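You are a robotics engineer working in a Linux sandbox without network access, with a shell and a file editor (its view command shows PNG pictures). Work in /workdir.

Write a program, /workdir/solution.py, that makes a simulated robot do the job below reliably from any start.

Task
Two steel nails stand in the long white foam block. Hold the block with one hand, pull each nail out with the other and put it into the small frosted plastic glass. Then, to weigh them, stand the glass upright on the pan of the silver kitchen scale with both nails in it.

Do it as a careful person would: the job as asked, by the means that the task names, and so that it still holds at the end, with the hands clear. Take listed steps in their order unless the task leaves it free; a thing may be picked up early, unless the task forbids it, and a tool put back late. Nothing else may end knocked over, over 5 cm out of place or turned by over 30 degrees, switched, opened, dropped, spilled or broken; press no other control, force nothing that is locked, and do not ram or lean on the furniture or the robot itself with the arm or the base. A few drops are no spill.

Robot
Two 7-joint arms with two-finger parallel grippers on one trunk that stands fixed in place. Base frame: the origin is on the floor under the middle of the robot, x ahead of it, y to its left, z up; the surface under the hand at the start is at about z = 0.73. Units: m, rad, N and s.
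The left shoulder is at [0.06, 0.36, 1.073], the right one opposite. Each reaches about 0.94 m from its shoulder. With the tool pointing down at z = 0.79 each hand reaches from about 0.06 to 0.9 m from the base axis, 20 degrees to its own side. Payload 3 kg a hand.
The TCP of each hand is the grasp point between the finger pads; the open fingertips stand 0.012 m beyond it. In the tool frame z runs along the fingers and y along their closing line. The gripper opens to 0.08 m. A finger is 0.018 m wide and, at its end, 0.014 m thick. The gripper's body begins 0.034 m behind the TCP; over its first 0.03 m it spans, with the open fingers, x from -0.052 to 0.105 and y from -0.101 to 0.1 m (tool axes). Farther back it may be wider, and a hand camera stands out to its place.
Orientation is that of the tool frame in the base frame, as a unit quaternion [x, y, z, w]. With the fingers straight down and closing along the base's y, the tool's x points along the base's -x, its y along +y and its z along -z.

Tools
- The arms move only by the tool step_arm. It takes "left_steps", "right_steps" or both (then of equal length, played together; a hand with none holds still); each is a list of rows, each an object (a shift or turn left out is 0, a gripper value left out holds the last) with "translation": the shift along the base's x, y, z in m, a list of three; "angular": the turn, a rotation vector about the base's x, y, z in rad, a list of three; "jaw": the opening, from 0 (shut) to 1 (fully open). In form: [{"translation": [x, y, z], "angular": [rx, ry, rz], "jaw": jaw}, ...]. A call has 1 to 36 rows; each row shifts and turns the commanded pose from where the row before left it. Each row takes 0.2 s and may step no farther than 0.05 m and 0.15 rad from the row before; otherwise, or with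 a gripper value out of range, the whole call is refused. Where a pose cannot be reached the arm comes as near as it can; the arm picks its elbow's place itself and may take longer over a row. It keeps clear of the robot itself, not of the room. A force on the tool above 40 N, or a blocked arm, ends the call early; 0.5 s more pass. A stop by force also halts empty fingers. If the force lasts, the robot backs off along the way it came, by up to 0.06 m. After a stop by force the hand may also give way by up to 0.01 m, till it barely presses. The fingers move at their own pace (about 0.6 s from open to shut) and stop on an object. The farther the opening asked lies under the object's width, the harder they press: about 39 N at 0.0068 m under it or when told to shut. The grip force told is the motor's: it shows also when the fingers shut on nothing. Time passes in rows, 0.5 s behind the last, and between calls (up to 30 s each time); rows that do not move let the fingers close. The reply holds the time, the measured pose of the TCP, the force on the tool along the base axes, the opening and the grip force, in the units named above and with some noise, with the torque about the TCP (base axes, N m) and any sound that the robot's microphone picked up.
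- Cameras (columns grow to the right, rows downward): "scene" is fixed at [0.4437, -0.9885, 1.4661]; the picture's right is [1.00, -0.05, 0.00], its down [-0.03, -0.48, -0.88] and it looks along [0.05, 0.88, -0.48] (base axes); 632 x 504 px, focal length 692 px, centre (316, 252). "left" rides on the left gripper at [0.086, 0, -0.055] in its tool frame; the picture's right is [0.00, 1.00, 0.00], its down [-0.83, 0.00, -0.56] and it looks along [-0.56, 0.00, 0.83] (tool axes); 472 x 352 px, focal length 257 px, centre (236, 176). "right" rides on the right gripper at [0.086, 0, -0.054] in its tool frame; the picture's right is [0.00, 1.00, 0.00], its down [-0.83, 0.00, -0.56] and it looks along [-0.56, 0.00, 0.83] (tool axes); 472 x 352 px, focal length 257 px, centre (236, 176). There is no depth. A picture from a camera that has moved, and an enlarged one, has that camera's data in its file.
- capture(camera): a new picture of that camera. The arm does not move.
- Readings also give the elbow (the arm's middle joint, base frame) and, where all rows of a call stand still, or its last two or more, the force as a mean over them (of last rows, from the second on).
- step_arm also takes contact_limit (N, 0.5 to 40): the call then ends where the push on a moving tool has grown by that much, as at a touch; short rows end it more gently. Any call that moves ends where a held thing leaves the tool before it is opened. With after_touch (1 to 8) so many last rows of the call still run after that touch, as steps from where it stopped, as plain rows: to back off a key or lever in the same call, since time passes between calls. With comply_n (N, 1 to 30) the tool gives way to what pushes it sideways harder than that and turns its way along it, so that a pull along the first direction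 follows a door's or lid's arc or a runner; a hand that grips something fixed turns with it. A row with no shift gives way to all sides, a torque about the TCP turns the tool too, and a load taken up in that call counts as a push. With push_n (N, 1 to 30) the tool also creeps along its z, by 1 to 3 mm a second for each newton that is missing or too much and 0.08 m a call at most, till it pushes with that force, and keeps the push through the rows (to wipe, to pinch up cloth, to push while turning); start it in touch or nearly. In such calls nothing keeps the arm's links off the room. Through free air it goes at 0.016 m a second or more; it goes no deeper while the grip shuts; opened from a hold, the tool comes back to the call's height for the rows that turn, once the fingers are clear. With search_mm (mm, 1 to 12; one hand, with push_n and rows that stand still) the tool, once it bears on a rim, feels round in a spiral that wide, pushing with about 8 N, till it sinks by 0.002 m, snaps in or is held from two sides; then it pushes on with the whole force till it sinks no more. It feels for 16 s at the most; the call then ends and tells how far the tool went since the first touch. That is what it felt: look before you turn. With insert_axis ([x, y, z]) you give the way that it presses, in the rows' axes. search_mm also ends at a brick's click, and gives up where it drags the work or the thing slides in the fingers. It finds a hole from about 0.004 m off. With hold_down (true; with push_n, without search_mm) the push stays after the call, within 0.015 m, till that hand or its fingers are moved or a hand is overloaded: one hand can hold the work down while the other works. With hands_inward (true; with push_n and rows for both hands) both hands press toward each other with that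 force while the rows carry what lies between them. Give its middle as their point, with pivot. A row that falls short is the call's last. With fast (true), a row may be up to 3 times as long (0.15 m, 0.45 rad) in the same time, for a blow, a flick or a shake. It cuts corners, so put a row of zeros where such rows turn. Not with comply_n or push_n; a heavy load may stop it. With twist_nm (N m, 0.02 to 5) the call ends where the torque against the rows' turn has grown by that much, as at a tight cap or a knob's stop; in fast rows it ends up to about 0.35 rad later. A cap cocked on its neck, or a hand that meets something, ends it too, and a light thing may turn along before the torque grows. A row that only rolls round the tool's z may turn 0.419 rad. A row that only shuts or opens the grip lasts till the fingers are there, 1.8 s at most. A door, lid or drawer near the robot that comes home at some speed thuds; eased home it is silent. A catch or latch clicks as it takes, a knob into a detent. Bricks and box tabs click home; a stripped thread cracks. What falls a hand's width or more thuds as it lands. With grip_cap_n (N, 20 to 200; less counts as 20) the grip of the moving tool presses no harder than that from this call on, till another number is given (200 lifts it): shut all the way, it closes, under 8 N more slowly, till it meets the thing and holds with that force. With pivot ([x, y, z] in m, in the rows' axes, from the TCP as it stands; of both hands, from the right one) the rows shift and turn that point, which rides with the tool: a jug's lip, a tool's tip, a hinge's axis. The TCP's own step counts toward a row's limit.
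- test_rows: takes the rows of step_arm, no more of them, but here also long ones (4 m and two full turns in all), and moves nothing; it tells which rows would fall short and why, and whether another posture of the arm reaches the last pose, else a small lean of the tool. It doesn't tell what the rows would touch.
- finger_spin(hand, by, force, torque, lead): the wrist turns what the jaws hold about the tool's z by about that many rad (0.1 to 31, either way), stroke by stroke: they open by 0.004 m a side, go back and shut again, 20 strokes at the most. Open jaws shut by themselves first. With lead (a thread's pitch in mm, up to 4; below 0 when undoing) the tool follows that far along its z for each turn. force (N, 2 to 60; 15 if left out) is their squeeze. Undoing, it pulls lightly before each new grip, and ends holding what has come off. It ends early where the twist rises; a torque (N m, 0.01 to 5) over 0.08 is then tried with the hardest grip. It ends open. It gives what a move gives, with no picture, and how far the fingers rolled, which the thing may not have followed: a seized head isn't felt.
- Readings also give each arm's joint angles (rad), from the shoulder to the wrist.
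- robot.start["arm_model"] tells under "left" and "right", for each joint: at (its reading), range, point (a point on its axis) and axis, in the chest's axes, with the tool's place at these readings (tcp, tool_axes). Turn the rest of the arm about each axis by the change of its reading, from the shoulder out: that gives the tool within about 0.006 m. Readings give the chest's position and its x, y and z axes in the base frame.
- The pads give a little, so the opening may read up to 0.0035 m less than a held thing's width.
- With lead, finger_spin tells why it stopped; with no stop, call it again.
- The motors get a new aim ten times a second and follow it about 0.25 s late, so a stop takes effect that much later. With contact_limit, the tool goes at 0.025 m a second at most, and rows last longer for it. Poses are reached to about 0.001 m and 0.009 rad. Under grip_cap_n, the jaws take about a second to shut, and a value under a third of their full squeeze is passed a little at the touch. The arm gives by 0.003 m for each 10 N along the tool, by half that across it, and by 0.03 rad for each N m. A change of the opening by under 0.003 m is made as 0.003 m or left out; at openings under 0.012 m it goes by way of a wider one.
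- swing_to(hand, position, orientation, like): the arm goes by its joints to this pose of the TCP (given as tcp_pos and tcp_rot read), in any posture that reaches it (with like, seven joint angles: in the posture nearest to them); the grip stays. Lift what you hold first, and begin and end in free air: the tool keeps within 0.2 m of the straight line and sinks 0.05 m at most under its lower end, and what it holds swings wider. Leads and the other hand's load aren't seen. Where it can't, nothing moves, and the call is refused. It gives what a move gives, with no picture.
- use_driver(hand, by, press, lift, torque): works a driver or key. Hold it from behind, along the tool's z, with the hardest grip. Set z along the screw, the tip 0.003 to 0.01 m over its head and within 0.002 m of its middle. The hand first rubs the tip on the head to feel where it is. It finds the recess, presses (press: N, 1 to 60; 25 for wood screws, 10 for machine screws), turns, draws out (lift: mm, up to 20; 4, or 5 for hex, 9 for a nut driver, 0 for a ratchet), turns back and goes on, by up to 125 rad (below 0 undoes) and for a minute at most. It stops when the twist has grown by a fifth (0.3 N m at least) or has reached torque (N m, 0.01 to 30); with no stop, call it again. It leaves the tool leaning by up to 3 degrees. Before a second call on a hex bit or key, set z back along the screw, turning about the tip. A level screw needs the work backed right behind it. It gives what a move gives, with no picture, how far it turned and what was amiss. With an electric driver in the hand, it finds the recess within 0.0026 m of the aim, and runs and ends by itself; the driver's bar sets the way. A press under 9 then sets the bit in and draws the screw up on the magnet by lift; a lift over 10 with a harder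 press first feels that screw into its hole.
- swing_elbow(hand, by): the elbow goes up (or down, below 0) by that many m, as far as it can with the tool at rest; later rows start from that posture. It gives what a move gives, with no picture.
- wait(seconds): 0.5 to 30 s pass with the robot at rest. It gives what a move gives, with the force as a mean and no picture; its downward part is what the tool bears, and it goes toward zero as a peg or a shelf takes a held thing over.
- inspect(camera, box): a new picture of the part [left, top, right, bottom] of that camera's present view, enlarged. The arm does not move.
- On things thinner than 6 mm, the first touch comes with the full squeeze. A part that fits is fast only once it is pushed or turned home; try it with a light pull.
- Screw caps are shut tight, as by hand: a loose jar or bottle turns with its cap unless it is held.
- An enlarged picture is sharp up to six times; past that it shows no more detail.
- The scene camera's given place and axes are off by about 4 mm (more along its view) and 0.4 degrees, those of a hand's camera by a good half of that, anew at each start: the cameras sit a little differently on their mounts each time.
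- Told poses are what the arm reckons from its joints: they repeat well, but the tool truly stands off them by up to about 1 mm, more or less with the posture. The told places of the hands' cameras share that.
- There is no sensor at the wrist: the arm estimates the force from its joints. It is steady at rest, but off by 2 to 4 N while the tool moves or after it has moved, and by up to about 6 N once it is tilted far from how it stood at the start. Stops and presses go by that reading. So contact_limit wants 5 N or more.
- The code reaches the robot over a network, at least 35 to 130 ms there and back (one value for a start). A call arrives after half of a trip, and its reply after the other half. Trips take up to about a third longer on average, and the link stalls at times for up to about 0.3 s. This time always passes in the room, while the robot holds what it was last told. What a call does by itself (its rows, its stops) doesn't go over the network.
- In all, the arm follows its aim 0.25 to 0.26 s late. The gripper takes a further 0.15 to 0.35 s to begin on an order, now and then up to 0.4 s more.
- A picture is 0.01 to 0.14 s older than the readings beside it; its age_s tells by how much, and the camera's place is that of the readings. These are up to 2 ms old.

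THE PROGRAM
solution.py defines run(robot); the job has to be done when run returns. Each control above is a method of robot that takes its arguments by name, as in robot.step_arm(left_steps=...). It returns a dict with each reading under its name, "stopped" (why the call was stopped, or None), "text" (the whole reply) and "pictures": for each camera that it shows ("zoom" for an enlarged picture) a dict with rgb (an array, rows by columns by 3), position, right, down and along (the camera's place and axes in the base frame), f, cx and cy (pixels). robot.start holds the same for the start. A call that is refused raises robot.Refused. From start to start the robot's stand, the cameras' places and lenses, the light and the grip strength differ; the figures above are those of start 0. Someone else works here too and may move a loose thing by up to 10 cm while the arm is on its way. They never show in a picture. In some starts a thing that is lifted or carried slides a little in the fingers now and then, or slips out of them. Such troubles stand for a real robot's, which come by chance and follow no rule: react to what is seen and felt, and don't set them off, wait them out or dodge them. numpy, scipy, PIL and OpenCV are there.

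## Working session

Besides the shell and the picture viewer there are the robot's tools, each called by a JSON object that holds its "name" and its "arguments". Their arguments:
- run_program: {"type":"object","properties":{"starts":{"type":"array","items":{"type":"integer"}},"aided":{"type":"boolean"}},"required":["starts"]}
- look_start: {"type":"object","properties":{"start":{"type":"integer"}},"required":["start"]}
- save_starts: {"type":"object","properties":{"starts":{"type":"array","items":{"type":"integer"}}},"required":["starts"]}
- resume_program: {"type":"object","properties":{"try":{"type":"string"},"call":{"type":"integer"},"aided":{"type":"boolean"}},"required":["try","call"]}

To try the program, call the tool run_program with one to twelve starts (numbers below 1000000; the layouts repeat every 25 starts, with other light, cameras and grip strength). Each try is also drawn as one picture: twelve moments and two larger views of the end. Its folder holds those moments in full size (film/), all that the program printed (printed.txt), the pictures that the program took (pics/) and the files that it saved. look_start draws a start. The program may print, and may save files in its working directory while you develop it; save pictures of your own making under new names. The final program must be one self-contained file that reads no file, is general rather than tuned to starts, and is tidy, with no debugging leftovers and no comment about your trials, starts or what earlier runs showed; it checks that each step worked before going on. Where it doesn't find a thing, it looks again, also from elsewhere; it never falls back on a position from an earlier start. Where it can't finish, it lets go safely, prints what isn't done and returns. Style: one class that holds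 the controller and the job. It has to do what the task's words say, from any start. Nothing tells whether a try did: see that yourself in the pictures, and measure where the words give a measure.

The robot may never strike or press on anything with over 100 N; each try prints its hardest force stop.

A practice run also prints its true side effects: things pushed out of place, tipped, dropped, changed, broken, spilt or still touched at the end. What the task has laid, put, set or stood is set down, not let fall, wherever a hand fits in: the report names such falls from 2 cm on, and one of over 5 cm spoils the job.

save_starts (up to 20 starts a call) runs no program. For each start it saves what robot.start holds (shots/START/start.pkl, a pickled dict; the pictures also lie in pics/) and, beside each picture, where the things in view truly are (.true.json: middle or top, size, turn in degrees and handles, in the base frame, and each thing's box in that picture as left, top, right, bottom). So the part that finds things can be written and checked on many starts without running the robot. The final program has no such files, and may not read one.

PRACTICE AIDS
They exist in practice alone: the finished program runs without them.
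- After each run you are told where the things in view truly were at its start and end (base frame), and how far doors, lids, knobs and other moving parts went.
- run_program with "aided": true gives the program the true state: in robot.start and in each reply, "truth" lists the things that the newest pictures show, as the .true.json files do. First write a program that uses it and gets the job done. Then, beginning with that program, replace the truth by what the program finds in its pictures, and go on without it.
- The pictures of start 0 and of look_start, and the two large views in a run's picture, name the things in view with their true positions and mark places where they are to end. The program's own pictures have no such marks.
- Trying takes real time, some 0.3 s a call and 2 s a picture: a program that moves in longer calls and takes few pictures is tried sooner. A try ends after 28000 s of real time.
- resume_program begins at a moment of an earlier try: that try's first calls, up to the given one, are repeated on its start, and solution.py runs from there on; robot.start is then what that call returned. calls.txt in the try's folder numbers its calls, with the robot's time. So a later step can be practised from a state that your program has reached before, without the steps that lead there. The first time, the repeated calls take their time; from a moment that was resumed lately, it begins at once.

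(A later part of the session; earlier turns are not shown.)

```bash
cd /workdir && ls && cat build.sh && wc -l src/*.py && cat src/head.py
```

```text
build.sh
dev
pics
runs
shots
solution.py
src
start0
summ.py
view
cd /workdir
if [ "$1" = final ]; then cat src/head.py src/job.py > solution.py; else cat src/head.py src/job.py src/tail.py $1 > solution.py; fi
python3 -c "import ast;ast.parse(open('solution.py').read())" && python3 -m pyflakes solution.py 2>/dev/null; wc -l solution.py
   421 src/head.py
   353 src/head_v1.py
   730 src/job.py
   483 src/job_v1.py
    57 src/tail.py
    19 src/x1.py
    26 src/x2.py
    30 src/x3.py
    30 src/x4.py
  2149 total
"""Pull two nails out of a foam block, put them into the glass and stand the glass on the kitchen scale.

A pose is [x, y, z, yaw, lean]: the place of the TCP in m, then in degrees the heading of the hand and how
far its fingers lean from straight down towards that heading. A slab is a thing's [x, y, yaw] on the table.
A view is a picture of a hand camera, split into layers that can be sampled at points of the room.
"""
from contextlib import suppress

import cv2
import numpy as np
from scipy.ndimage import uniform_filter1d
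from scipy.optimize import minimize
from scipy.spatial.transform import Rotation

# The robot.
SIDE = {'left': 1, 'right': -1}
OTHER = {'left': 'right', 'right': 'left'}
SHOULDER = {'left': np.array([0.06, 0.36]), 'right': np.array([0.06, -0.36])}
CAMERA_PLACE = np.array([0.086, 0.0, -0.055])
CAMERA_AIM = np.array([-0.562, 0.0, 0.827])
OPEN = 0.08

# The work.
TABLE = 0.73
BENCH = ((0.22, 1.05), (-0.65, 0.65))
BLOCK = (0.272, 0.050, 0.093)
BLOCK_TOP = TABLE + BLOCK[2]
NAILS, NAIL_LENGTH, NAIL_SHOWING, NAIL_WIDTH = 2, 0.073, 0.048, 0.0025
GLASS_RADIUS, GLASS_FOOT, GLASS_HEIGHT, GLASS_FLOOR = 0.028, 0.019, 0.066, 0.0035
GLASS = (2 * GLASS_RADIUS, 2 * GLASS_RADIUS, GLASS_HEIGHT)
SCALE = (0.220, 0.170, 0.018)
PAN_TOP = TABLE + SCALE[2]
PAN_OFFSET, DISPLAY_OFFSET = -0.018, 0.085
CLUTTER_TOP = TABLE + 0.07
MAP_STEP = 0.004
UP = np.array([0.0, 0.0, 1.0])


# ---------------------------------------------------------------------------------------------- geometry

def heading(degrees):
    angle = np.radians(degrees)
    return np.stack([np.cos(angle), np.sin(angle), np.zeros_like(angle)], -1)


def bearing(start, end):
    return np.degrees(np.arctan2(end[1] - start[1], end[0] - start[0]))


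def wrap(degrees, period=360):
    return (degrees + period / 2) % period - period / 2


def apart(one, other):
    """The distance on the table."""
    return np.linalg.norm(np.asarray(one)[..., :2] - np.asarray(other)[..., :2], axis=-1)


def at_height(points, z):
    xy = np.asarray(points, float)[..., :2]
    return np.concatenate([xy, np.full(xy.shape[:-1] + (1,), z)], -1)


def grid(xs, ys, step):
    return np.stack(np.meshgrid(np.arange(xs[0], xs[1] + 1e-9, step), np.arange(ys[0], ys[1] + 1e-9, step),
                                indexing='ij'), -1)


def around(point, reach):
    return (point[0] - reach, point[0] + reach), (point[1] - reach, point[1] + reach)


def laid_on(slab, offsets):
    """The places that lie so far along and across from the middle of a slab [x, y, yaw]."""
    return slab[:2] + np.asarray(offsets) @ heading(slab[2] + np.array([0, 90]))[:, :2]


def offsets_on(slab, places):
    return (np.asarray(places)[..., :2] - slab[:2]) @ heading(slab[2] + np.array([0, 90]))[:, :2].T


def covers(slab, size, places, margin=0.0):
    return (abs(offsets_on(slab, places)) < np.divide(size[:2], 2) + margin).all(-1)


def pose_at(point, z, yaw, lean):
    return np.array([point[0], point[1], z, yaw, lean], float)


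def shifted(pose, shift):
    return pose + np.append(shift, (0, 0))


def tool_axes(pose):
    return Rotation.from_euler('ZY', (pose[3], -pose[4]), degrees=True).as_matrix() * (-1, 1, -1)


def viewpoint(target, z, yaw, lean, distance):
    """The pose at which the hand camera looks straight at the target from that far."""
    pose = pose_at(target, z, yaw, lean)
    return shifted(pose, -tool_axes(pose) @ (CAMERA_PLACE + distance * CAMERA_AIM))


def read_axes(readings, hand):
    return Rotation.from_quat(readings[hand + '_tcp_rot']).as_matrix()


def balls_along(capsules):
    """Rows [x, y, z, radius] that fill capsules (one end, other end, radius)."""
    return np.vstack([np.linspace((*a, r), (*b, r), int(3 * np.linalg.norm(np.subtract(b, a)) / r) + 2)
                      for a, b, r in capsules])


def hand_shape(tcp, axes, opening):
    """Balls that cover the fingers, and balls that cover the rest of a hand."""
    half = opening / 2
    fingers = balls_along([((0, s * (half + 0.007), 0.004), (0, s * (half + 0.007), -0.004), 0.0135) for s in (-1, 1)]
                          + [((0, s * (half + 0.013), -0.011), (0, s * (half + 0.03), -0.036), 0.016) for s in (-1, 1)])
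    body = balls_along([((0, -0.07, -0.07), (0, 0.07, -0.07), 0.05), ((-0.035, 0, -0.06), (0.09, 0, -0.07), 0.035),
                        ((0, 0, -0.11), (0, 0, -0.25), 0.07)])
    return [np.column_stack([tcp + part[:, :3] @ axes.T, part[:, 3]]) for part in (fingers, body)]


def arm_shape(readings, hand):
    """Balls that cover the fingers, the rest of the hand and the forearm as they stand."""
    tcp, axes = np.array(readings[hand + '_tcp_pos']), read_axes(readings, hand)
    forearm = balls_along([(tcp - 0.21 * axes[:, 2], readings[hand + '_elbow'], 0.11)])
    return hand_shape(tcp, axes, readings[hand + '_gripper_width']) + [forearm]


def underside(pose, opening):
    """Points on the sides of a hand that may face the bench: palm, fingers' edges, wrist and camera."""
    palm = np.vstack([grid((-0.052, 0.105), (-0.03, 0.03), 0.01).reshape(-1, 2),
                      grid((-0.035, 0.035), (-0.1, 0.1), 0.01).reshape(-1, 2)])
    fingers = [(x, side * (opening / 2 + np.interp(z, (-0.034, -0.005), (0.044, 0.014))), z)
               for x in (-0.009, 0.009) for side in (-1, 1) for z in np.linspace(-0.034, 0.012, 8)]
    wrist = [(-0.055, y, z) for y in (-0.04, 0, 0.04) for z in np.linspace(-0.2, -0.06, 8)]
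    camera = [(x, y, z) for x, z in ((0.115, -0.05), (0.125, -0.065), (0.125, -0.09)) for y in (-0.03, 0, 0.03)]
    return pose[:3] + np.vstack([at_height(palm, -0.034), fingers, wrist, camera]) @ tool_axes(pose).T


def depths(relief, points):
    """How far the points lie under a map of the heights on the bench."""
    cells = np.rint((points[..., :2] - np.transpose(BENCH)[0]) / MAP_STEP).astype(int)
    cells = cells.clip(0, np.subtract(relief.shape, 1))
    return relief[cells[..., 0], cells[..., 1]] - points[..., 2]


# ------------------------------------------------------------------------------------------------ vision

def project(view, points):
    local = (np.asarray(points, float) - view['position']) @ view['axes']
    return local[..., :2] / np.maximum(local[..., 2:], 1e-3) * view['f'] + view['centre']


def sample(view, layer, points):
    """The layer's values at these points of the room; nan where they are not seen."""
    pixels = np.clip(project(view, points), -9, 9999).astype(np.float32)
    count = pixels.size // 2
    rows = np.resize(pixels, (count // 1024 + 1, 1024, 2))
    values = cv2.remap(view[layer], rows, None, cv2.INTER_LINEAR, borderValue=np.nan)
    return values.ravel()[:count].reshape(pixels.shape[:-1])


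def pixel_size(view, points):
    middle = np.reshape(points, (-1, 3)).mean(0)
    return max((middle - view['position']) @ view['axes'][:, 2], 0.03) / view['f']


def mount_error(view, readings, hand):
    """How far off its told place the camera seems, judged by the seams between the fingers and their dark pads."""
    tcp, axes = np.array(readings[hand + '_tcp_pos']), read_axes(readings, hand)
    half = readings[hand + '_gripper_width'] / 2
    cell = grid((0.002, 0.017), (-0.004, 0.019), 0.0002)
    errors = []
    for side in (-1, 1):
        face = np.stack([np.full(cell.shape[:2], 0.009), side * (half + cell[..., 0]), cell[..., 1]], -1)
        patch = sample(view, 'grey', tcp + face @ axes.T)
        seam = patch[10:] - patch[:-10]
        row = seam[:, :35].mean(1).argmax()
        level = seam[row, :35].mean()
        if not np.isfinite(seam).all() or level < 0.2:
            return np.zeros(3)
        end = np.cumsum(seam[row] - level / 2).argmax()
        errors.append((0, side * (cell[row + 5, 0, 0] - 0.0095), cell[0, end, 1] - 0.0098))
    error, ray = axes @ np.mean(errors, 0), tcp - view['position']
    return error - ray * (error @ ray) / (ray @ ray)


def hidden_by(view, balls, width, height):
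    pixels = grid((2, height - 1), (2, width - 1), 4)[..., ::-1]
    rays = at_height((pixels - view['centre']) / view['f'], 1) @ view['axes'].T
    rays /= np.linalg.norm(rays, axis=-1, keepdims=True)
    middles = balls[:, :3] - view['position']
    hidden = ((middles ** 2).sum(1) - np.maximum(rays @ middles.T, 0) ** 2 < balls[:, 3] ** 2).any(-1)
    return cv2.resize(hidden.astype(np.uint8), (width, height), interpolation=cv2.INTER_NEAREST) > 0


def make_view(picture, readings, hand):
    rgb = cv2.GaussianBlur(np.asarray(picture['rgb'], np.float32), (0, 0), 0.7)
    red, green, blue = np.moveaxis(rgb, 2, 0)
    grey = rgb.mean(2)
    view = {'position': np.array(picture['position']), 'f': picture['f'],
            'axes': np.column_stack([picture['right'], picture['down'], picture['along']]),
            'centre': np.array([picture['cx'], picture['cy']]), 'grey': np.log(grey + 20)}
    view['position'] -= mount_error(view, readings, hand)
    robot = np.vstack(arm_shape(readings, hand)[:1] + arm_shape(readings, OTHER[hand]))
    hidden = hidden_by(view, robot, *grey.shape[::-1])

    warm = (red - blue) / (red + blue + 10)
    vivid = np.ptp(rgb, axis=2) / (rgb.max(2) + rgb.min(2) + 10)
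    wood = (warm > 0.12) & (green > 0.65 * red) & ~hidden
    wood_warm, wood_grey = (np.median(warm[wood]), np.median(grey[wood])) if wood.sum() > 500 else (0.25, 120)
    neutral = np.minimum(wood_warm - 0.15 - warm, 0.2 - vivid) / 0.07
    layers = {'neutral': np.clip(neutral, -1, 1),
              'white': np.clip(np.minimum(neutral, (grey / wood_grey - 0.6) / 0.15), -1, 1),
              'wood': (neutral < 0) & (warm > 0.03) & (green > 0.62 * red) & (green < red),
              'coloured': (green < 0.55 * red) | (warm < -0.2) | (grey < 0.4 * wood_grey),
              'green': (green - (red + blue) / 2) / (grey + 10),
              'red': np.log(red + 20) - np.log(blue + 20) / 2,
              'blue': np.log(blue + 20), 'grey': view['grey']}
    view.update({name: np.where(hidden, np.nan, layer).astype(np.float32) for name, layer in layers.items()})
    return view


def footprint(view, layer, places, heights):
    """+1 where a thing of that colour could stand between these heights, -1 where none can, 0 where unseen."""
    values = np.array([sample(view, layer, at_height(places, z)) for z in heights])
    lowest = np.nan_to_num(values, nan=1).min(0)
    return np.where(np.isnan(values).any(0), np.minimum(lowest, 0), lowest)


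def rough_slabs(view, layer, size, heights, region=BENCH):
    """The likeliest slabs of that size and colour."""
    step = 0.005
    places = grid(*region, step)
    plan = footprint(view, layer, places, heights).astype(np.float32)
    cell = grid(*around((0, 0), step * np.ceil((np.hypot(*size[:2]) / 2 + 0.02) / step)), step)
    best, best_yaw = np.full(plan.shape, -9.0), np.zeros(plan.shape)
    for yaw in range(-90, 90, 4):
        depth = np.minimum(size[0] / 2 - abs(cell @ heading(yaw)[:2]), size[1] / 2 - abs(cell @ heading(yaw + 90)[:2]))
        inside, outside = (depth > 0) & (depth < 0.025), (depth < 0) & (depth > -0.015)
        kernel = (inside / inside.sum() - outside / outside.sum()).astype(np.float32)
        score = cv2.filter2D(plan, -1, kernel, borderType=cv2.BORDER_CONSTANT)
        best_yaw[score > best] = yaw
        best = np.maximum(best, score)
    for _ in range(4):
        peak = np.unravel_index(best.argmax(), best.shape)
        best[apart(places, places[peak]) < 0.1] = -9
        yield np.append(places[peak], best_yaw[peak])


def fit_slab(view, layer, size, heights, guess):
    """The slab near the guess, the contrast of its two sides and two ends, and the share of it in that colour."""
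    spread = np.linspace(-0.42, 0.42, 24)[:, None]
    normals = np.array([(0, -1), (0, 1), (-1, 0), (1, 0)])[:, None]
    rim = (normals / 2 + spread * normals[..., ::-1]) * size[:2]
    units = np.array([0.004, 0.004, 2.0])

    def contrast(slab, depths):
        steps = np.reshape(depths, (-1, 1, 1, 1)) * normals
        inner, outer = (footprint(view, layer, laid_on(slab, rim + s * steps), heights) for s in (-1, 1))
        return (inner - outer).mean((0, 2)) / 2

    change = minimize(lambda c: -contrast(guess + c * units, (0.001, 0.003, 0.005)).mean(), np.zeros(3),
                      method='Nelder-Mead', options={'initial_simplex': np.eye(4, 3, -1), 'xatol': 0.02}).x
    slab = guess + change * units
    inside = footprint(view, layer, laid_on(slab, grid(*around((0, 0), 0.38), 0.04) * size[:2]), heights)
    return slab, contrast(slab, 0.008), (inside > 0).sum() / max((inside != 0).sum(), 1)


def find_block(view):
    """The foam block as a slab, its yaw pointing away from the robot."""
    shape = 'white', BLOCK, (TABLE, BLOCK_TOP)
    for guess in rough_slabs(view, *shape):
        block, edges, filled = fit_slab(view, *shape, guess)
        if edges[:2].min() > 0.45 and edges[2:].max() > 0.5 and filled > 0.93:
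            return np.append(block[:2], wrap(block[2], 180))
    return None


def find_scale(view):
    """The scale as a slab, its yaw pointing to the green display that tells it from other grey things."""
    shape = 'neutral', SCALE, (PAN_TOP - 0.006, PAN_TOP)
    display = grid((-0.009, 0.009), (-0.025, 0.025), 0.002) + (DISPLAY_OFFSET, 0)
    for guess in rough_slabs(view, *shape):
        scale, edges, filled = fit_slab(view, *shape, guess)
        ends = [np.nan_to_num(sample(view, 'green', at_height(laid_on(scale, s * display), PAN_TOP))).mean()
                for s in (-1, 1)]
        if np.sort(edges)[1] > 0.4 and filled > 0.8 and max(ends) > 0.025 and np.ptp(ends) > 0.02:
            return scale + (0, 0, 180 * np.argmin(ends))
    return None


def find_clutter(view):
    """A map of the places on the bench where no bare table is seen."""
    bare = [sample(view, 'wood', at_height(grid(*BENCH, MAP_STEP), TABLE + z)) > 0.5 for z in (0.02, 0.05)]
    return cv2.morphologyEx((~bare[0] & ~bare[1]).astype(np.uint8), cv2.MORPH_OPEN, np.ones((5, 5))) > 0


def ridge(view, points, normals, width):
    """How much brighter each point is than its neighbours to the one side and to the other."""
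    middle = sample(view, 'blue', points)
    return np.array([middle - sample(view, 'blue', points + s * width * normals) for s in (-1, 1)])


def fit_rim(view, guess, z):
    """The bright ring near the guess: its brightness, its middle and whether enough of it shows to be a rim."""
    spokes = heading(np.arange(0, 360, 7.5))
    middles = at_height(grid(*around(guess, 0.003), 0.0005).reshape(-1, 1, 2), z)
    radii = GLASS_RADIUS * np.array([0.97, 1.0, 1.03]).reshape(-1, 1, 1, 1)
    light = ridge(view, middles + radii * spokes, spokes, max(0.0025, 2.2 * pixel_size(view, middles)))
    brightness = np.nan_to_num(np.clip(light.mean(0), -0.1, 0.3)).mean(-1)
    size, place = np.unravel_index(brightness.argmax(), brightness.shape)
    ring, middle = np.maximum(light.min(0), -light.max(0))[size, place], middles[place, 0]
    seen = np.isfinite(ring)
    inside = np.nan_to_num(sample(view, 'coloured', middle + 0.7 * GLASS_RADIUS * spokes)).mean()
    whole = seen.mean() > 0.45 and (ring[seen] > 0.02).mean() > 0.5 and inside < 0.4
    return brightness[size, place] / max(seen.mean(), 0.7), middle[:2], whole


def find_glass(view, floor=TABLE, region=BENCH):
    """The middle of the glass's foot, if it stands upright at that height. Its rim shows less well on steel."""
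    step = 0.0015
    places = grid(*region, step)
    plan = sample(view, 'blue', at_height(places, floor + GLASS_HEIGHT))
    bright = cv2.morphologyEx(np.nan_to_num(plan), cv2.MORPH_TOPHAT,
                              cv2.getStructuringElement(cv2.MORPH_ELLIPSE, (5, 5)))
    bright = np.minimum(bright, 0.12) * cv2.erode(np.isfinite(plan).astype(np.uint8), np.ones((5, 5)))
    off = abs(np.linalg.norm(grid(*around((0, 0), 0.036), step), axis=-1) - GLASS_RADIUS)
    on, beside = off < 0.0013, (off > 0.003) & (off < 0.007)
    kernel = (on / on.sum() - beside / beside.sum()).astype(np.float32)
    score = cv2.filter2D(bright.astype(np.float32), -1, kernel, borderType=cv2.BORDER_CONSTANT)
    best, glass = 0.1 if floor == TABLE else 0.06, None
    for _ in range(10):
        peak = places[np.unravel_index(score.argmax(), score.shape)]
        score[apart(places, peak) < 0.008] = -1
        brightness, middle, whole = fit_rim(view, peak, floor + GLASS_HEIGHT)
        if whole and brightness > best:
            best, glass = brightness, at_height(middle, floor)
    return glass


def find_lying_glass(view, region):
    """The glass as a slab, if it lies on the table, its yaw pointing from its mouth to its foot."""
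    shape = 'neutral', (GLASS_HEIGHT + 0.012, GLASS_RADIUS + GLASS_FOOT), (TABLE + GLASS_RADIUS - 0.004,)
    half = grid((0.008, 0.032), (-0.032, 0.032), 0.002)
    for guess in rough_slabs(view, *shape, region):
        glass, edges, filled = fit_slab(view, *shape, guess)
        widths = [0.066 * (footprint(view, 'neutral', laid_on(glass, s * half), shape[2]) > 0).mean() for s in (-1, 1)]
        if edges.min() > 0.5 and filled > 0.93 and np.ptp(widths) > 0.002:
            return glass + (0, 0, 180 * np.argmax(widths))
    return None


def darkness(view, points, directions):
    """From 0 to 1, how plainly each point lies on a thin dark line that runs in its direction."""
    across = np.cross(directions, points - view['position'])
    across /= np.linalg.norm(across, axis=-1, keepdims=True) + 1e-9
    dark = -ridge(view, points, across, max(0.0028, 2.5 * pixel_size(view, points))).max(0)
    return np.nan_to_num(np.clip(dark / 0.25, 0, 1))


def find_standing_nails(view, places):
    """Those of the places on the block's top from which a dark shaft rises, the plainest first."""
    feet = at_height(places, BLOCK_TOP).reshape(-1, 3)
    slope = max(apart(feet.mean(0), view['position']) / (view['position'][2] - BLOCK_TOP), 0.1)

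    def dark(heights):
        return darkness(view, feet[:, None] + heights[:, None] * UP, UP).mean(1)

    shaft = dark(np.linspace(0.001, NAIL_SHOWING - 0.008, 24))
    foot = dark(np.linspace(0.0005, 0.004, 4) / slope) - dark(-np.linspace(0.001, 0.005, 4) / slope)
    score = np.where((shaft > 0.3) & (foot > 0.3), shaft + foot / 2, 0)
    nails = []
    while score.max() > 0 and len(nails) < NAILS:
        distance = apart(feet, feet[score.argmax()])
        nails.append(feet[(distance < 0.003) & (score > score.max() - 0.08), :2].mean(0))
        score[distance < 0.02] = 0
    return nails


def find_lying_nail(view, relief, middle, reach):
    """A nail on the table as a slab: a dull line of its length, with bare wood on both sides."""
    cell = grid(*around((0, 0), reach), 0.001)
    length = round(1000 * NAIL_LENGTH)
    best, nail = 0.8, None
    for yaw in range(-90, 90, 3):
        places = at_height(laid_on(np.append(middle[:2], yaw), cell), TABLE + 0.001)
        plan, wood = sample(view, 'red', places), sample(view, 'wood', places) * (depths(relief, places) < 0)
        plan = np.mean([np.roll(plan, along, 0) for along in range(-3, 4)], 0)
        dip = np.minimum(np.roll(plan, 5, 1), np.roll(plan, -5, 1)) - plan
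        line = np.nan_to_num(np.clip((dip - 0.01) / 0.03, 0, 1))
        bare = np.nan_to_num(np.prod([np.roll(wood, across, 1) for across in (-12, -8, -4, 4, 8, 12)], 0))
        beyond = cv2.dilate(uniform_filter1d(line, 16, 0), np.ones((1, 5)))
        goes_on = np.maximum(np.roll(beyond, length // 2 + 14, 0), np.roll(beyond, -length // 2 - 14, 0))
        score = uniform_filter1d(bare * (line + np.nan_to_num(dip).clip(0, 0.2) / 2), length, 0) - goes_on / 2
        if score.max() > best:
            best, nail = score.max(), at_height(places[np.unravel_index(score.argmax(), score.shape)], yaw)
    return nail


def count_nails(view, glass):
    """How many separate dark lines run from the glass's floor up to its rim."""
    tips = grid(*around(glass, GLASS_FOOT), 0.002).reshape(-1, 2)
    tips = at_height(tips[apart(tips, glass) < GLASS_FOOT - 0.002], glass[2] + GLASS_FLOOR)
    heads = glass + GLASS_HEIGHT * UP + (GLASS_RADIUS - 0.003) * heading(np.arange(0, 360, 3.0))
    lines = (heads[None] - tips[:, None]).reshape(-1, 1, 3)
    points = np.repeat(tips, len(heads), 0)[:, None] + np.linspace(0.12, 0.88, 20)[:, None] * lines
    seen_at = project(view, points) * pixel_size(view, points)
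    length = apart(seen_at[:, 0], seen_at[:, -1])
    dark = darkness(view, points, lines) * (length[:, None] > 0.012)
    for count in range(NAILS):
        shown = dark.mean(1)
        if shown.max() <= 0.6:
            return count
        best = (shown + 5 * length * (shown > 0.6)).argmax()
        start, run = seen_at[best, 0], seen_at[best, -1] - seen_at[best, 0]
        share = np.clip((seen_at - start) @ run / (run @ run), 0, 1.3)
        dark[apart(seen_at, start + share[..., None] * run) < 0.004] = 0
    return NAILS
```

```bash
cd /workdir && cat src/job.py
```

```text
# ------------------------------------------------------------------------------------------------- poses

TRIES, ROUNDS = 4, 20
FREE_AIR, TURNING_AIR, CLEAR_AIR = 0.90, 0.95, 1.03
NAIL_GRIP = BLOCK_TOP + 0.036
NAIL_MIDDLE = BLOCK_TOP + NAIL_SHOWING - NAIL_LENGTH / 2
NAIL_END_GRIP = 0.022
NAIL_RELEASE = GLASS_HEIGHT + 0.015
GLASS_GRIP = 0.053
MOST_LEAN = 45
ROOM_FOR_BOTH_ARMS = (0.60, 0.05), (0.75, 0.15)
SWINGS = 0, -25, -50, -75, -100, -125, 20


def parked(hand):
    return pose_at((0.5, 0.34 * SIDE[hand]), CLEAR_AIR, 0, 0)


def survey_poses(hand):
    """Poses from which a hand's camera sees the far and the near part of its half of the bench."""
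    spots = ((0.72, 0.12, -10, -5, 0.40), (0.72, 0.34, 0, -5, 0.42),
             (0.43, 0.02, -85, 15, 0.48), (0.48, 0.25, 0, -15, 0.42))
    return [viewpoint((x, y * SIDE[hand]), TABLE + 0.03, yaw * SIDE[hand], lean, distance)
            for x, y, yaw, lean, distance in spots]


def least_lean(hand, point):
    """How far the fingers have to lean outwards for the arm to reach the point."""
    leans = np.arange(0, 91, 5)
    reach = 0.704 + 0.207 * np.sin(np.radians(leans)) + 0.088 * np.cos(np.radians(leans))
    enough = leans[reach >= apart(point, SHOULDER[hand])]
    return enough[0] if len(enough) else 90


def wrist_yaw(hand, point, yaw):
    """The same heading, counted within the wrist's range."""
    middle = bearing(SHOULDER[hand], point) - 45 * SIDE[hand]
    return middle + wrap(yaw - middle)


def reversed_yaw(hand, point, swing=0):
    """The heading that puts the hand's camera on the far side, away from the other hand and the robot."""
    return bearing(SHOULDER[hand], point) - SIDE[hand] * (180 + swing)


def bird_pose(hand, place, z=TABLE + 0.43, swing=-25):
    """The pose at which the hand's camera looks straight down on a place from that height."""
    return viewpoint(place, z, reversed_yaw(hand, place, swing), -34, 0)


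def grips_on_lying_nail(hand, nail):
    """Poses that grip one end of the nail. Gripped askew, it turns to lie along the hand's heading."""
    for skew in (0, 20, -20, 40, -40, 55, -55):
        for lean in (15, 0, -10):
            for turn in (0, 180):
                end = laid_on(nail + (0, 0, turn), (-NAIL_END_GRIP, 0))
                pose = pose_at(end, TABLE + 0.004, wrist_yaw(hand, end, nail[2] + turn + skew), lean)
                yield shifted(pose, -0.011 * tool_axes(pose)[:, 2])


def side_of(block, point):
    return 'left' if offsets_on(block, point)[1] > 0 else 'right'


def moved_by(old, new):
    """How far a slab has gone, or a point a hand's width from its middle."""
    ends = [(-0.1, 0), (0.1, 0)]
    return apart(laid_on(old, ends), laid_on(new, ends)).max()


def gap_between(balls, others):
    return (np.linalg.norm(balls[:, None, :3] - others[:, :3], axis=-1) - balls[:, 3:] - others[:, 3]).min()


class NailWeighing:
    """The controller and the job. The puller does the work; the holder holds the block, then watches the scale."""

    def __init__(self, robot):
        self.robot = robot
        self.readings = dict(robot.start)
        self.heard = ''
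        self.puller, self.holder = 'right', 'left'
        self.holding = self.block_moved_aside = False
        self.taken_at = None
        self.block = self.glass = self.scale = None
        self.clutter = False
        self.nails = []
        self.in_glass, self.wanted = 0, NAILS
        self.weighed = False

    # ---------------------------------------------------------------------------------------- controller

    def call(self, control, **arguments):
        reply = getattr(self.robot, control)(**arguments)
        self.readings.update(reply)
        self.heard += ' '.join(line for line in reply['text'].splitlines() if 'heard' in line)
        return reply

    def pose(self, hand):
        tcp, axes = self.readings[hand + '_tcp_pos'], read_axes(self.readings, hand)
        yaw, lean = np.degrees([np.arctan2(-axes[0, 1], axes[1, 1]), np.arctan2(-axes[2, 0], -axes[2, 2])])
        return pose_at(tcp, tcp[2], wrist_yaw(hand, tcp, yaw), lean)

    def is_at(self, hand, pose):
        miss = self.pose(hand) - pose
        return np.linalg.norm(miss[:3]) < 0.005 and abs(miss[3:]).max() < 4

    def width(self, hand):
        return self.readings[hand + '_gripper_width']

    def squeeze(self, hand):
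        return self.readings[hand + '_grip_force']

    def rows(self, hand, way, step, turn_step=7.5):
        here, axes = self.pose(hand), read_axes(self.readings, hand)
        rows = []
        for there in way:
            change = there - here
            count = int(max(np.linalg.norm(change[:3]) / step, np.linalg.norm(change[3:]) / turn_step)) + 1
            for between in np.linspace(here, there, count + 1)[1:]:
                turn = Rotation.from_matrix(tool_axes(between) @ axes.T).as_rotvec()
                turn *= min(1, np.radians(1.1 * turn_step) / (np.linalg.norm(turn) + 1e-9))
                axes = Rotation.from_rotvec(turn).as_matrix() @ axes
                rows.append({'translation': (change[:3] / count).tolist(), 'angular': turn.tolist()})
            here = there
        return rows

    def reaches(self, hand, pose):
        """Whether the hand can come down to the pose from the free air."""
        rows = self.rows(hand, [pose_at(pose, max(pose[2], FREE_AIR), *pose[3:]), pose], 0.06, 15)
        return 'every row is in reach' in self.robot.test_rows(**{hand + '_steps': rows})['text']

    def move(self, hand, goal, step=0.04, jaw=None, **limits):
        """Go straight to a pose and tell whether the hand got there. The holder's grip on the soft foam
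        can pass for a lost hold; the move goes on after that."""
        for _ in range(2 * TRIES):
            rows = self.rows(hand, [goal], step)
            if jaw is not None:
                rows[0]['jaw'] = jaw / OPEN
            stopped = self.call('step_arm', **{hand + '_steps': rows[:36]}, **limits)['stopped']
            if stopped and not ('left the tool' in stopped and self.holder in stopped):
                return False
            if not stopped and len(rows) <= 36:
                break
        return self.is_at(hand, goal)

    def move_to_height(self, hand, z, step=0.02, **options):
        here = self.pose(hand)
        return self.move(hand, pose_at(here, z, *here[3:]), step, **options)

    def travel(self, hand, goal, jaw=None, **last_leg):
        """Go to a pose by way of the free air above the work, unless it lies straight above or below."""
        here = self.pose(hand)
        level = TURNING_AIR if abs(goal[3] - here[3]) > 60 else FREE_AIR
        if apart(here, goal) > 0.012 or abs(goal - here)[3:].max() > 4:
            if here[2] < level - 0.005 and not self.move_to_height(hand, level):
                return False
            if goal[2] < level - 0.005 and not self.move(hand, pose_at(goal, level, *goal[3:]), jaw=jaw):
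                return False
        return self.move(hand, goal, jaw=jaw, **last_leg)

    def park(self, hand):
        pose = parked(hand)
        if -SIDE[hand] * self.pose(hand)[3] > 100:
            pose[3] = reversed_yaw(hand, pose, -30)
        if not (self.is_at(hand, pose) or self.travel(hand, pose)):
            raise RuntimeError(f'the {hand} hand could not get out of the way')

    def unwind(self, hand):
        """Bring the elbow back over the shoulder. It drifts with each way out and back, towards the other arm."""
        joints = np.array(self.readings[hand + '_joint angles'])
        if abs(joints[2]) > 0.3:
            with suppress(self.robot.Refused):
                self.call('swing_to', hand=hand, position=self.readings[hand + '_tcp_pos'],
                          orientation=self.readings[hand + '_tcp_rot'], like=(joints * (0, 0, 0, 1, 0, 1, 1)).tolist())

    def swap_hands(self):
        self.park(self.puller)
        self.puller, self.holder = self.holder, self.puller

    def jaw(self, hand, opening):
        for _ in range(2):
            if not self.call('step_arm', **{hand + '_steps': [{'jaw': opening / OPEN}] * 4})['stopped']:
                break

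    def grips(self, width):
        """Whether the puller squeezes something about that wide. A slack grip is read a second time."""
        if self.taken_at is None:
            return False
        if self.squeeze(self.puller) < 2:
            self.call('wait', seconds=0.5)
        return self.squeeze(self.puller) > 2 and abs(self.width(self.puller) / width - 1) < 0.8

    def has_nail(self):
        return self.grips(NAIL_WIDTH)

    def has_glass(self):
        return self.grips(GLASS[0])

    def close_puller(self, *openings):
        self.taken_at = self.pose(self.puller)
        for opening in openings:
            self.jaw(self.puller, opening)

    def open_puller(self, opening=OPEN):
        self.jaw(self.puller, opening)
        self.taken_at = None
        self.move_to_height(self.puller, max(self.pose(self.puller)[2], FREE_AIR))

    def set_down(self, z):
        """Lower the puller to that height, or till what it holds stands and it can sink no farther."""
        hand = self.puller
        if self.pose(hand)[2] > z + 0.04:
            self.move_to_height(hand, z + 0.03, 0.01, contact_limit=8)
        for _ in range(2 * TRIES):
            before = self.pose(hand)[2]
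            self.move_to_height(hand, z - 0.003, 0.003, contact_limit=5)
            if not z + 0.003 < self.pose(hand)[2] < before - 0.002:
                break

    def look(self, hand):
        return make_view(self.call('capture', camera=hand)['pictures'][hand], self.readings, hand)

    def magnify(self, hand, view, point, radius):
        """An enlarged view of what lies round a point of the present view."""
        size = np.array(view['grey'].shape[::-1])
        half = size * min(radius / pixel_size(view, point) / size[1], 0.5)
        middle = np.clip(project(view, point), half, size - half)
        box = np.append(middle - half, middle + half).astype(int).tolist()
        return make_view(self.call('inspect', camera=hand, box=box)['pictures']['zoom'], self.readings, hand)

    # ------------------------------------------------------------------------------------------ the bench

    def floor_at(self, place):
        return PAN_TOP if self.scale is not None and covers(self.scale, SCALE, place) else TABLE

    def pan(self):
        return at_height(laid_on(self.scale, (PAN_OFFSET, 0)), PAN_TOP)

    def beside_block(self, hand, distance):
        return laid_on(self.block, (0, distance * SIDE[hand]))

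    def things(self):
        """The known things as (name, slab, size, height of the top)."""
        things = [('glass', at_height(self.glass, 0), GLASS, self.glass[2] + GLASS_HEIGHT),
                  ('block', self.block, BLOCK, BLOCK_TOP)]
        things += [('block', at_height(laid_on(self.block, nail), 0), (0.01, 0.01), BLOCK_TOP + NAIL_SHOWING)
                   for nail in self.nails]
        return things + ([] if self.scale is None else [('scale', self.scale, SCALE, PAN_TOP)])

    def relief(self, without='glass'):
        """A map of the heights on the bench."""
        places = grid(*BENCH, MAP_STEP)
        tops = [top * covers(slab, size, places, 0.005) for name, slab, size, top in self.things() if name != without]
        return np.maximum(np.max(tops, 0), np.where(self.clutter, CLUTTER_TOP, TABLE))

    def roomiest(self, poses, opening, relief, most=np.inf):
        """The first of the poses within the puller's reach that dip least into the things on the bench."""
        poses = list(poses)
        dips = [depths(relief, underside(pose, opening)).clip(0).sum() for pose in poses]
        for index in np.argsort(dips, kind='stable'):
            if dips[index] <= most and self.reaches(self.puller, poses[index]):
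                return poses[index]
        return None

    def roomiest_for_either_hand(self, poses_for, *limits):
        for _ in SIDE:
            pose = self.roomiest(poses_for(self.puller), *limits)
            if pose is not None:
                return pose
            self.swap_hands()
        return None

    def bare_places(self):
        """Places on the table with room for the glass, the nearest to it first."""
        places = at_height(grid(*around(self.glass, 0.21), 0.03).reshape(-1, 2), TABLE)
        patch = at_height(grid(*around((0, 0), 0.04), 0.01).reshape(-1, 2), 0)
        places = places[(depths(self.relief(), places[:, None] + patch) <= 0).all(1)]
        return [place for place in places[apart(places, self.glass).argsort()] if least_lean(self.puller, place) == 0]

    # ------------------------------------------------------------------------------------------- looking

    def first_sight(self, hand, find, poses):
        """Look from one pose after the other till the thing is found. Empty fingers open out of the picture."""
        jaw = OPEN if hand == self.holder or self.taken_at is None else None
        for pose in poses:
            if self.is_at(hand, pose) or self.reaches(hand, pose) and self.travel(hand, pose, jaw=jaw):
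                found = find(self.look(hand))
                if found is not None:
                    return found
        return None

    def search_bench(self, name, find):
        for spot in range(len(survey_poses(self.puller))):
            for hand in (self.puller, self.holder):
                self.park(OTHER[hand])
                found = self.first_sight(hand, find, [survey_poses(hand)[spot]])
                if found is not None:
                    self.park(self.holder)
                    return found
        raise RuntimeError(f'the {name} was not found')

    def poses_above(self, place):
        shifts = (0, 0), (-0.08, 0), (0, 0.08 * SIDE[self.puller]), (0.05, -0.05 * SIDE[self.puller])
        return [bird_pose(self.puller, place[:2] + shift) for shift in shifts]

    def note_things(self, view):
        """Note where the view shows the block and the glass. Gives the glass, if it stands near where it was."""
        block = None if self.holding else find_block(view)
        if block is not None and moved_by(self.block, block) > 0.015:
            self.block = block
        for floor in sorted((TABLE, PAN_TOP), key=lambda z: z != self.glass[2]):
            glass = find_glass(view, floor, around(self.glass, 0.16))
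            if glass is not None and self.floor_at(glass) == floor:
                self.glass = glass
                return glass
        return None

    def note_bench(self, view):
        """Note the known things and whatever else stands on the bench, from a view straight down."""
        self.note_things(view)
        places = grid(*BENCH, MAP_STEP)
        known = np.any([covers(slab, size, places, 0.02) for _, slab, size, _ in self.things()], 0)
        self.clutter = find_clutter(view) & ~known
        return view

    def glass_is_still_there(self):
        """Find the glass again, from above if it doesn't show from here, and tell whether all is as it was."""
< truncated lines 331-430 >
...ar = shifted(here, 0.06 * UP - 0.05 * heading(here[3]))
            self.move(hand, clear)
            self.move(hand, shifted(clear, 0.04 * UP + 0.15 * SIDE[hand] * heading(here[3] + 90)))
        self.park(hand)

    def slide_block(self, place):
        """Have the holder slide the block to a place. Tells whether the table is bare on the way there."""
        self.release_block()
        self.first_sight(self.puller, self.note_bench, self.poses_above((self.block[:2] + place) / 2))
        foot = at_height(laid_on(self.block, grid(*around((0, 0), 0.5), 0.02) * BLOCK[:2]), TABLE)
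        way = np.linspace(0, 1, 20)[:, None, None, None] * at_height(place - self.block[:2], 0)
        if depths(self.relief('block'), foot + way).max() > 0:
            return False
        self.watch_block()
        self.hold_block()
        if self.holding:
            self.jaw(self.holder, 0.75 * BLOCK[1])
            shift = at_height(place - self.block[:2], 0.002)
            self.move(self.holder, shifted(self.pose(self.holder), shift), 0.008, contact_limit=10)
            self.release_block()
            self.block = np.append(place, self.block[2])
        return True

    def draw_block_near(self):
        """Slide the block to where both arms have room, if it isn't there. Tells whether that had to be done."""
        mirror = 1, SIDE[self.holder]
        place = np.clip(self.block[:2] * mirror, *ROOM_FOR_BOTH_ARMS) * mirror
        return apart(place, self.block) > 0.012 and self.slide_block(place)

    # ------------------------------------------------------------------------------------------- the nails

    def pull_nail(self):
        """Pull the nearest nail straight up and bring it into the glass."""
        hand, nail = self.puller, laid_on(self.block, self.nails.pop(0))
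        if abs(self.pose(hand)[3] - reversed_yaw(hand, nail)) > 45:
            self.step_aside()
        lowest = min(max(least_lean(hand, nail), least_lean(hand, self.glass) - 10), MOST_LEAN)
        grip = self.roomiest([pose_at(nail, NAIL_GRIP, reversed_yaw(hand, nail, swing), -lean)
                              for lean in range(lowest, MOST_LEAN + 6, 5) for swing in (0, 15, -15)], 0, self.relief())
        if grip is None:
            raise RuntimeError('a nail is out of reach')
        seen = (self.travel(hand, pose_at(nail, FREE_AIR + 0.005, *grip[3:]), jaw=0.036)
                and find_standing_nails(self.look(hand), grid(*around(nail, 0.014), 0.0005)))
        if seen and self.move(hand, pose_at(seen[0], NAIL_GRIP, *grip[3:]), 0.015, contact_limit=10):
            self.heard = ''
            self.close_puller(0)
            self.loosen_nail()
            self.move_to_height(hand, FREE_AIR, 0.01)
        if self.has_nail():
            self.put_nail_in_glass(grip[4], (NAIL_MIDDLE - NAIL_GRIP) * UP @ tool_axes(grip))
        else:
            self.open_puller(0.036)
            self.nails = []

    def loosen_nail(self):
        """Pull slowly till the nail pops free. If the block comes along instead, hold that tighter."""
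        for _ in range(3):
            self.move_to_height(self.puller, NAIL_GRIP + 0.008, 0.002)
            if self.heard.rfind('pop') > self.heard.rfind('snap') or not self.has_nail():
                return
            self.move_to_height(self.puller, NAIL_GRIP + 0.001, 0.004)
            self.jaw(self.holder, max(self.width(self.holder) - 0.0031, 0.7 * BLOCK[1]))

    def pick_up_nail(self):
        """Look for a nail that has fallen on the table and bring it into the glass, or make room for that.
        Tells whether anything could be done."""
        def find(view):
            self.note_bench(view)
            return find_lying_nail(view, self.relief(), view['position'], 0.2)

        def grips(hand):
            return grips_on_lying_nail(hand, nail)

        self.release_block()
        self.locate_scale()
        places = [self.beside_block(self.puller, 0.09), self.glass, self.glass - (0.15, 0, 0),
                  self.beside_block(self.holder, 0.05)]
        nail = self.first_sight(self.puller, find, [bird_pose(self.puller, place) for place in places])
        grip = None if nail is None else self.roomiest_for_either_hand(grips, 0.028, self.relief(), 0)
        if grip is None:
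            return self.move_block_away(self.puller if nail is None else side_of(self.block, nail))
        clear_of_glass = self.roomiest(grips(self.puller), 0.028, self.relief(None), 0)
        if clear_of_glass is None:
            return self.move_glass_away(underside(grip, 0.028))
        self.lift_lying_nail(nail, clear_of_glass)
        return True

    def move_block_away(self, side):
        """Slide the block away from a side, once, to free a nail that may lie at its foot."""
        untried, self.block_moved_aside = not self.block_moved_aside, True
        return untried and self.slide_block(self.beside_block(side, -0.11))

    def lift_lying_nail(self, nail, grip):
        hand = self.puller
        over = self.travel(hand, pose_at(grip, FREE_AIR, *grip[3:]), jaw=0.028)
        seen = find_lying_nail(self.look(hand), self.relief(), nail, 0.08)
        if over and seen is not None and apart(seen, nail) < 0.01:
            self.set_down(grip[2] - 0.003)
            self.close_puller(0)
            self.move_to_height(hand, FREE_AIR, 0.01)
        if self.has_nail():
            self.put_nail_in_glass(grip[4] - 90, (NAIL_END_GRIP * heading(grip[3]) - 0.011 * UP) @ tool_axes(grip))
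        else:
            self.open_puller(0.028)

    def poses_over_glass(self, plumb, middle):
        """Poses to let a nail go. The first tilts one way and the second the other, so that both can be seen."""
        lean = np.clip(plumb + (7 if self.in_glass else -7), -60, -least_lean(self.puller, self.glass))
        z = self.glass[2] + NAIL_RELEASE + (0.008 if lean < -MOST_LEAN else 0)
        for rise in (0, 0.015, 0.028):
            for swing in SWINGS:
                pose = pose_at(self.glass, z + rise, reversed_yaw(self.puller, self.glass, swing), lean)
                yield shifted(pose, -at_height(tool_axes(pose) @ middle, 0))

    def holder_is_in_the_way(self, pose):
        body = hand_shape(pose[:3], tool_axes(pose), 0)[1]
        return (side_of(self.block, pose) == self.holder
                or gap_between(body, np.vstack(arm_shape(self.readings, self.holder))) < 0)

    def come_down_on_glass(self, pose, pause, jaw=None, **limits):
        """Go to a pose at the glass, looking twice on the way that nothing has moved."""
        hand, offset = self.puller, pose[:2] - self.glass[:2]

        def aim(z):
            return pose_at(self.glass[:2] + offset, z, *pose[3:])

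        return (self.travel(hand, aim(FREE_AIR), jaw) and self.glass_is_still_there()
                and self.travel(hand, aim(pose[2] + pause), step=0.02) and self.glass_is_still_there()
                and self.travel(hand, aim(pose[2]), step=0.012, **limits))

    def put_nail_in_glass(self, plumb, middle):
        """Lower the nail till the fingertips are just over the rim, and let it stand. The nail hangs plumb at
        the given lean and has its middle at the given place of the tool frame."""
        for _ in range(TRIES):
            pose = self.roomiest(self.poses_over_glass(plumb, middle), 0.0125, self.relief())
            if pose is None:
                raise RuntimeError('the glass is out of reach')
            if self.holding and self.holder_is_in_the_way(pose):
                self.release_block()
            if self.come_down_on_glass(pose, 0.024) or not self.has_nail():
                self.open_puller(0.0125)
                self.count_nails_in_glass(self.in_glass + 1)
                return
        raise RuntimeError('a nail could not be brought into the glass')

    def fetch_nail(self):
        """Bring one more nail into the glass, or do what has to be done first."""
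        if not self.holding:
            self.park(self.holder)
        if not (self.holding and self.nails):
            self.watch_block()
        if not self.nails:
            if not self.pick_up_nail():
                self.wanted = self.in_glass
        elif self.holding:
            self.pull_nail()
        elif side_of(self.block, self.glass) == self.holder:
            self.swap_hands()
        elif not self.draw_block_near():
            self.hold_block()

    # ------------------------------------------------------------------------------------------- the glass

    def grips_on_glass(self, hand):
        return [pose_at(self.glass, self.glass[2] + GLASS_GRIP + rise, reversed_yaw(hand, self.glass, swing),
                        -least_lean(hand, self.glass))
                for rise in (0, 0.009) for swing in sorted(SWINGS, key=lambda swing: abs(swing + 25))]

    def close_on_glass(self):
        self.close_puller(GLASS[0] + 0.004, GLASS[0] - 0.003)
        return self.has_glass()

    def take_glass(self):
        for _ in range(TRIES):
            grip = self.roomiest_for_either_hand(self.grips_on_glass, OPEN, self.relief())
            if grip is None:
                raise RuntimeError('the glass is out of reach')
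            if self.come_down_on_glass(grip, 0.047, jaw=OPEN, contact_limit=8):
                if self.close_on_glass():
                    return
                self.open_puller()
        raise RuntimeError('the glass could not be taken hold of')

    def carry_glass(self, place):
        """Carry the glass over a place, just above whatever is on the way. Tells whether it is there."""
        hand, here = self.puller, self.pose(self.puller)
        hang = self.taken_at[2] - self.glass[2]
        foot = here[:3] - hang * UP + GLASS_RADIUS * heading(np.arange(0, 360, 20))
        way = np.linspace(0, 1, 60)[:, None, None] * at_height(place[:2] - here[:2], 0)
        z = here[2] + depths(self.relief(), np.vstack([foot, underside(here, GLASS[0])]) + way).max() + 0.012
        return self.move_to_height(hand, z, 0.01) and self.move(hand, pose_at(place, z, *here[3:]), 0.02)

    def put_glass_down(self, hang):
        """Stand the glass where the puller is, unless it has slipped out already, and see how it stands."""
        place = self.pose(self.puller)
        self.glass = at_height(place, self.floor_at(place))
        if self.has_glass():
            self.set_down(self.glass[2] + hang)
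        self.open_puller()

    def move_glass_away(self, points):
        """Stand the glass clear of these points. Tells whether there is a place for it."""
        places = [place for place in self.bare_places() if apart(points, place).min() > GLASS_RADIUS + 0.03]
        if places:
            self.take_glass()
            self.carry_glass(places[0])
            self.put_glass_down(self.taken_at[2] - self.glass[2])
            self.count_nails_in_glass(self.in_glass)
        return bool(places)

    def stand_glass_up(self):
        """Grip a tipped glass near its rim, turn it upright in the air and set it down. Tells whether one was seen."""
        def find(view):
            lying = find_lying_glass(view, around(self.glass, 0.2))
            if lying is not None:
                self.glass = at_height(lying, TABLE)
                self.note_bench(view)
            return lying

        def grips(hand):
            place = laid_on(lying, (GLASS_HEIGHT / 2 - GLASS_GRIP, 0))
            return [pose_at(place, TABLE + GLASS_RADIUS, wrist_yaw(hand, place, lying[2]), lean) for lean in (20, 10)]

        lying = self.first_sight(self.puller, find, self.poses_above(self.glass))
        if lying is None:
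            return False
        self.release_block()
        grip = self.roomiest_for_either_hand(grips, OPEN, self.relief())
        hand, places = self.puller, self.bare_places()[:8]
        upright = grip is not None and self.roomiest(
            [pose_at(place, TABLE + GLASS_GRIP, reversed_yaw(hand, place, swing), grip[4] - 85)
             for place in places for swing in SWINGS], OPEN, self.relief())
        if grip is None or upright is None:
            raise RuntimeError('there is no room to stand the tipped glass up')
        if (self.travel(hand, pose_at(grip, FREE_AIR, *grip[3:]), jaw=OPEN)
                and self.move(hand, grip, 0.012, contact_limit=8) and self.close_on_glass()):
            self.travel(hand, pose_at(upright, FREE_AIR, *upright[3:]))
        self.put_glass_down(GLASS_GRIP)
        return True

    def weigh(self):
        """Stand the glass on the pan, then see that it is there with its nails."""
        self.release_block()
        self.locate_scale()
        self.first_sight(self.puller, self.note_bench, self.poses_above(0.85 * self.glass + 0.15 * self.pan()))
        self.take_glass()
        for _ in range(2 * TRIES):
            over_pan = not self.scale_has_moved() and self.carry_glass(self.pan()) and not self.scale_has_moved()
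            if over_pan or not self.has_glass():
                break
        else:
            raise RuntimeError('the glass could not be carried to the scale')
        self.put_glass_down(self.taken_at[2] - self.glass[2])
        self.count_nails_in_glass(NAILS)
        self.locate_scale()

    # --------------------------------------------------------------------------------------------- the job

    def glass_is_on_pan(self):
        return self.scale is not None and self.glass[2] == PAN_TOP and apart(self.glass, self.pan()) < 0.035

    def let_go(self):
        """Put back whatever is still held and lift both hands clear."""
        if self.has_nail() or self.has_glass():
            self.travel(self.puller, pose_at(self.taken_at, FREE_AIR, *self.taken_at[3:]))
            self.set_down(self.taken_at[2])
            self.open_puller(min(self.width(self.puller) + 0.025, OPEN))
        if self.holding:
            self.release_block()
        for hand in SIDE:
            if self.pose(hand)[2] < CLEAR_AIR - 0.02:
                self.move_to_height(hand, CLEAR_AIR, 0.04)

    def do_job(self):
        self.block = self.search_bench('foam block', find_block)
        self.glass = self.search_bench('glass', find_glass)
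        for _ in range(ROUNDS):
            if self.in_glass < self.wanted:
                self.fetch_nail()
            elif not self.glass_is_on_pan():
                self.weigh()
            else:
                self.weighed = True
                return

    def work(self):
        for step in (self.do_job, self.let_go):
            try:
                step()
            except (RuntimeError, self.robot.Refused) as trouble:
                print(f'Stopped: {trouble}.')
        if self.in_glass < NAILS:
            print(f'Not done: {self.in_glass} of {NAILS} nails were seen in the glass.')
        if not self.weighed:
            print('Not done: the glass does not stand on the scale.')
        if self.in_glass == NAILS and self.weighed:
            print('Done: the glass stands on the scale with both nails in it.')


def run(robot):
    NailWeighing(robot).work()
```

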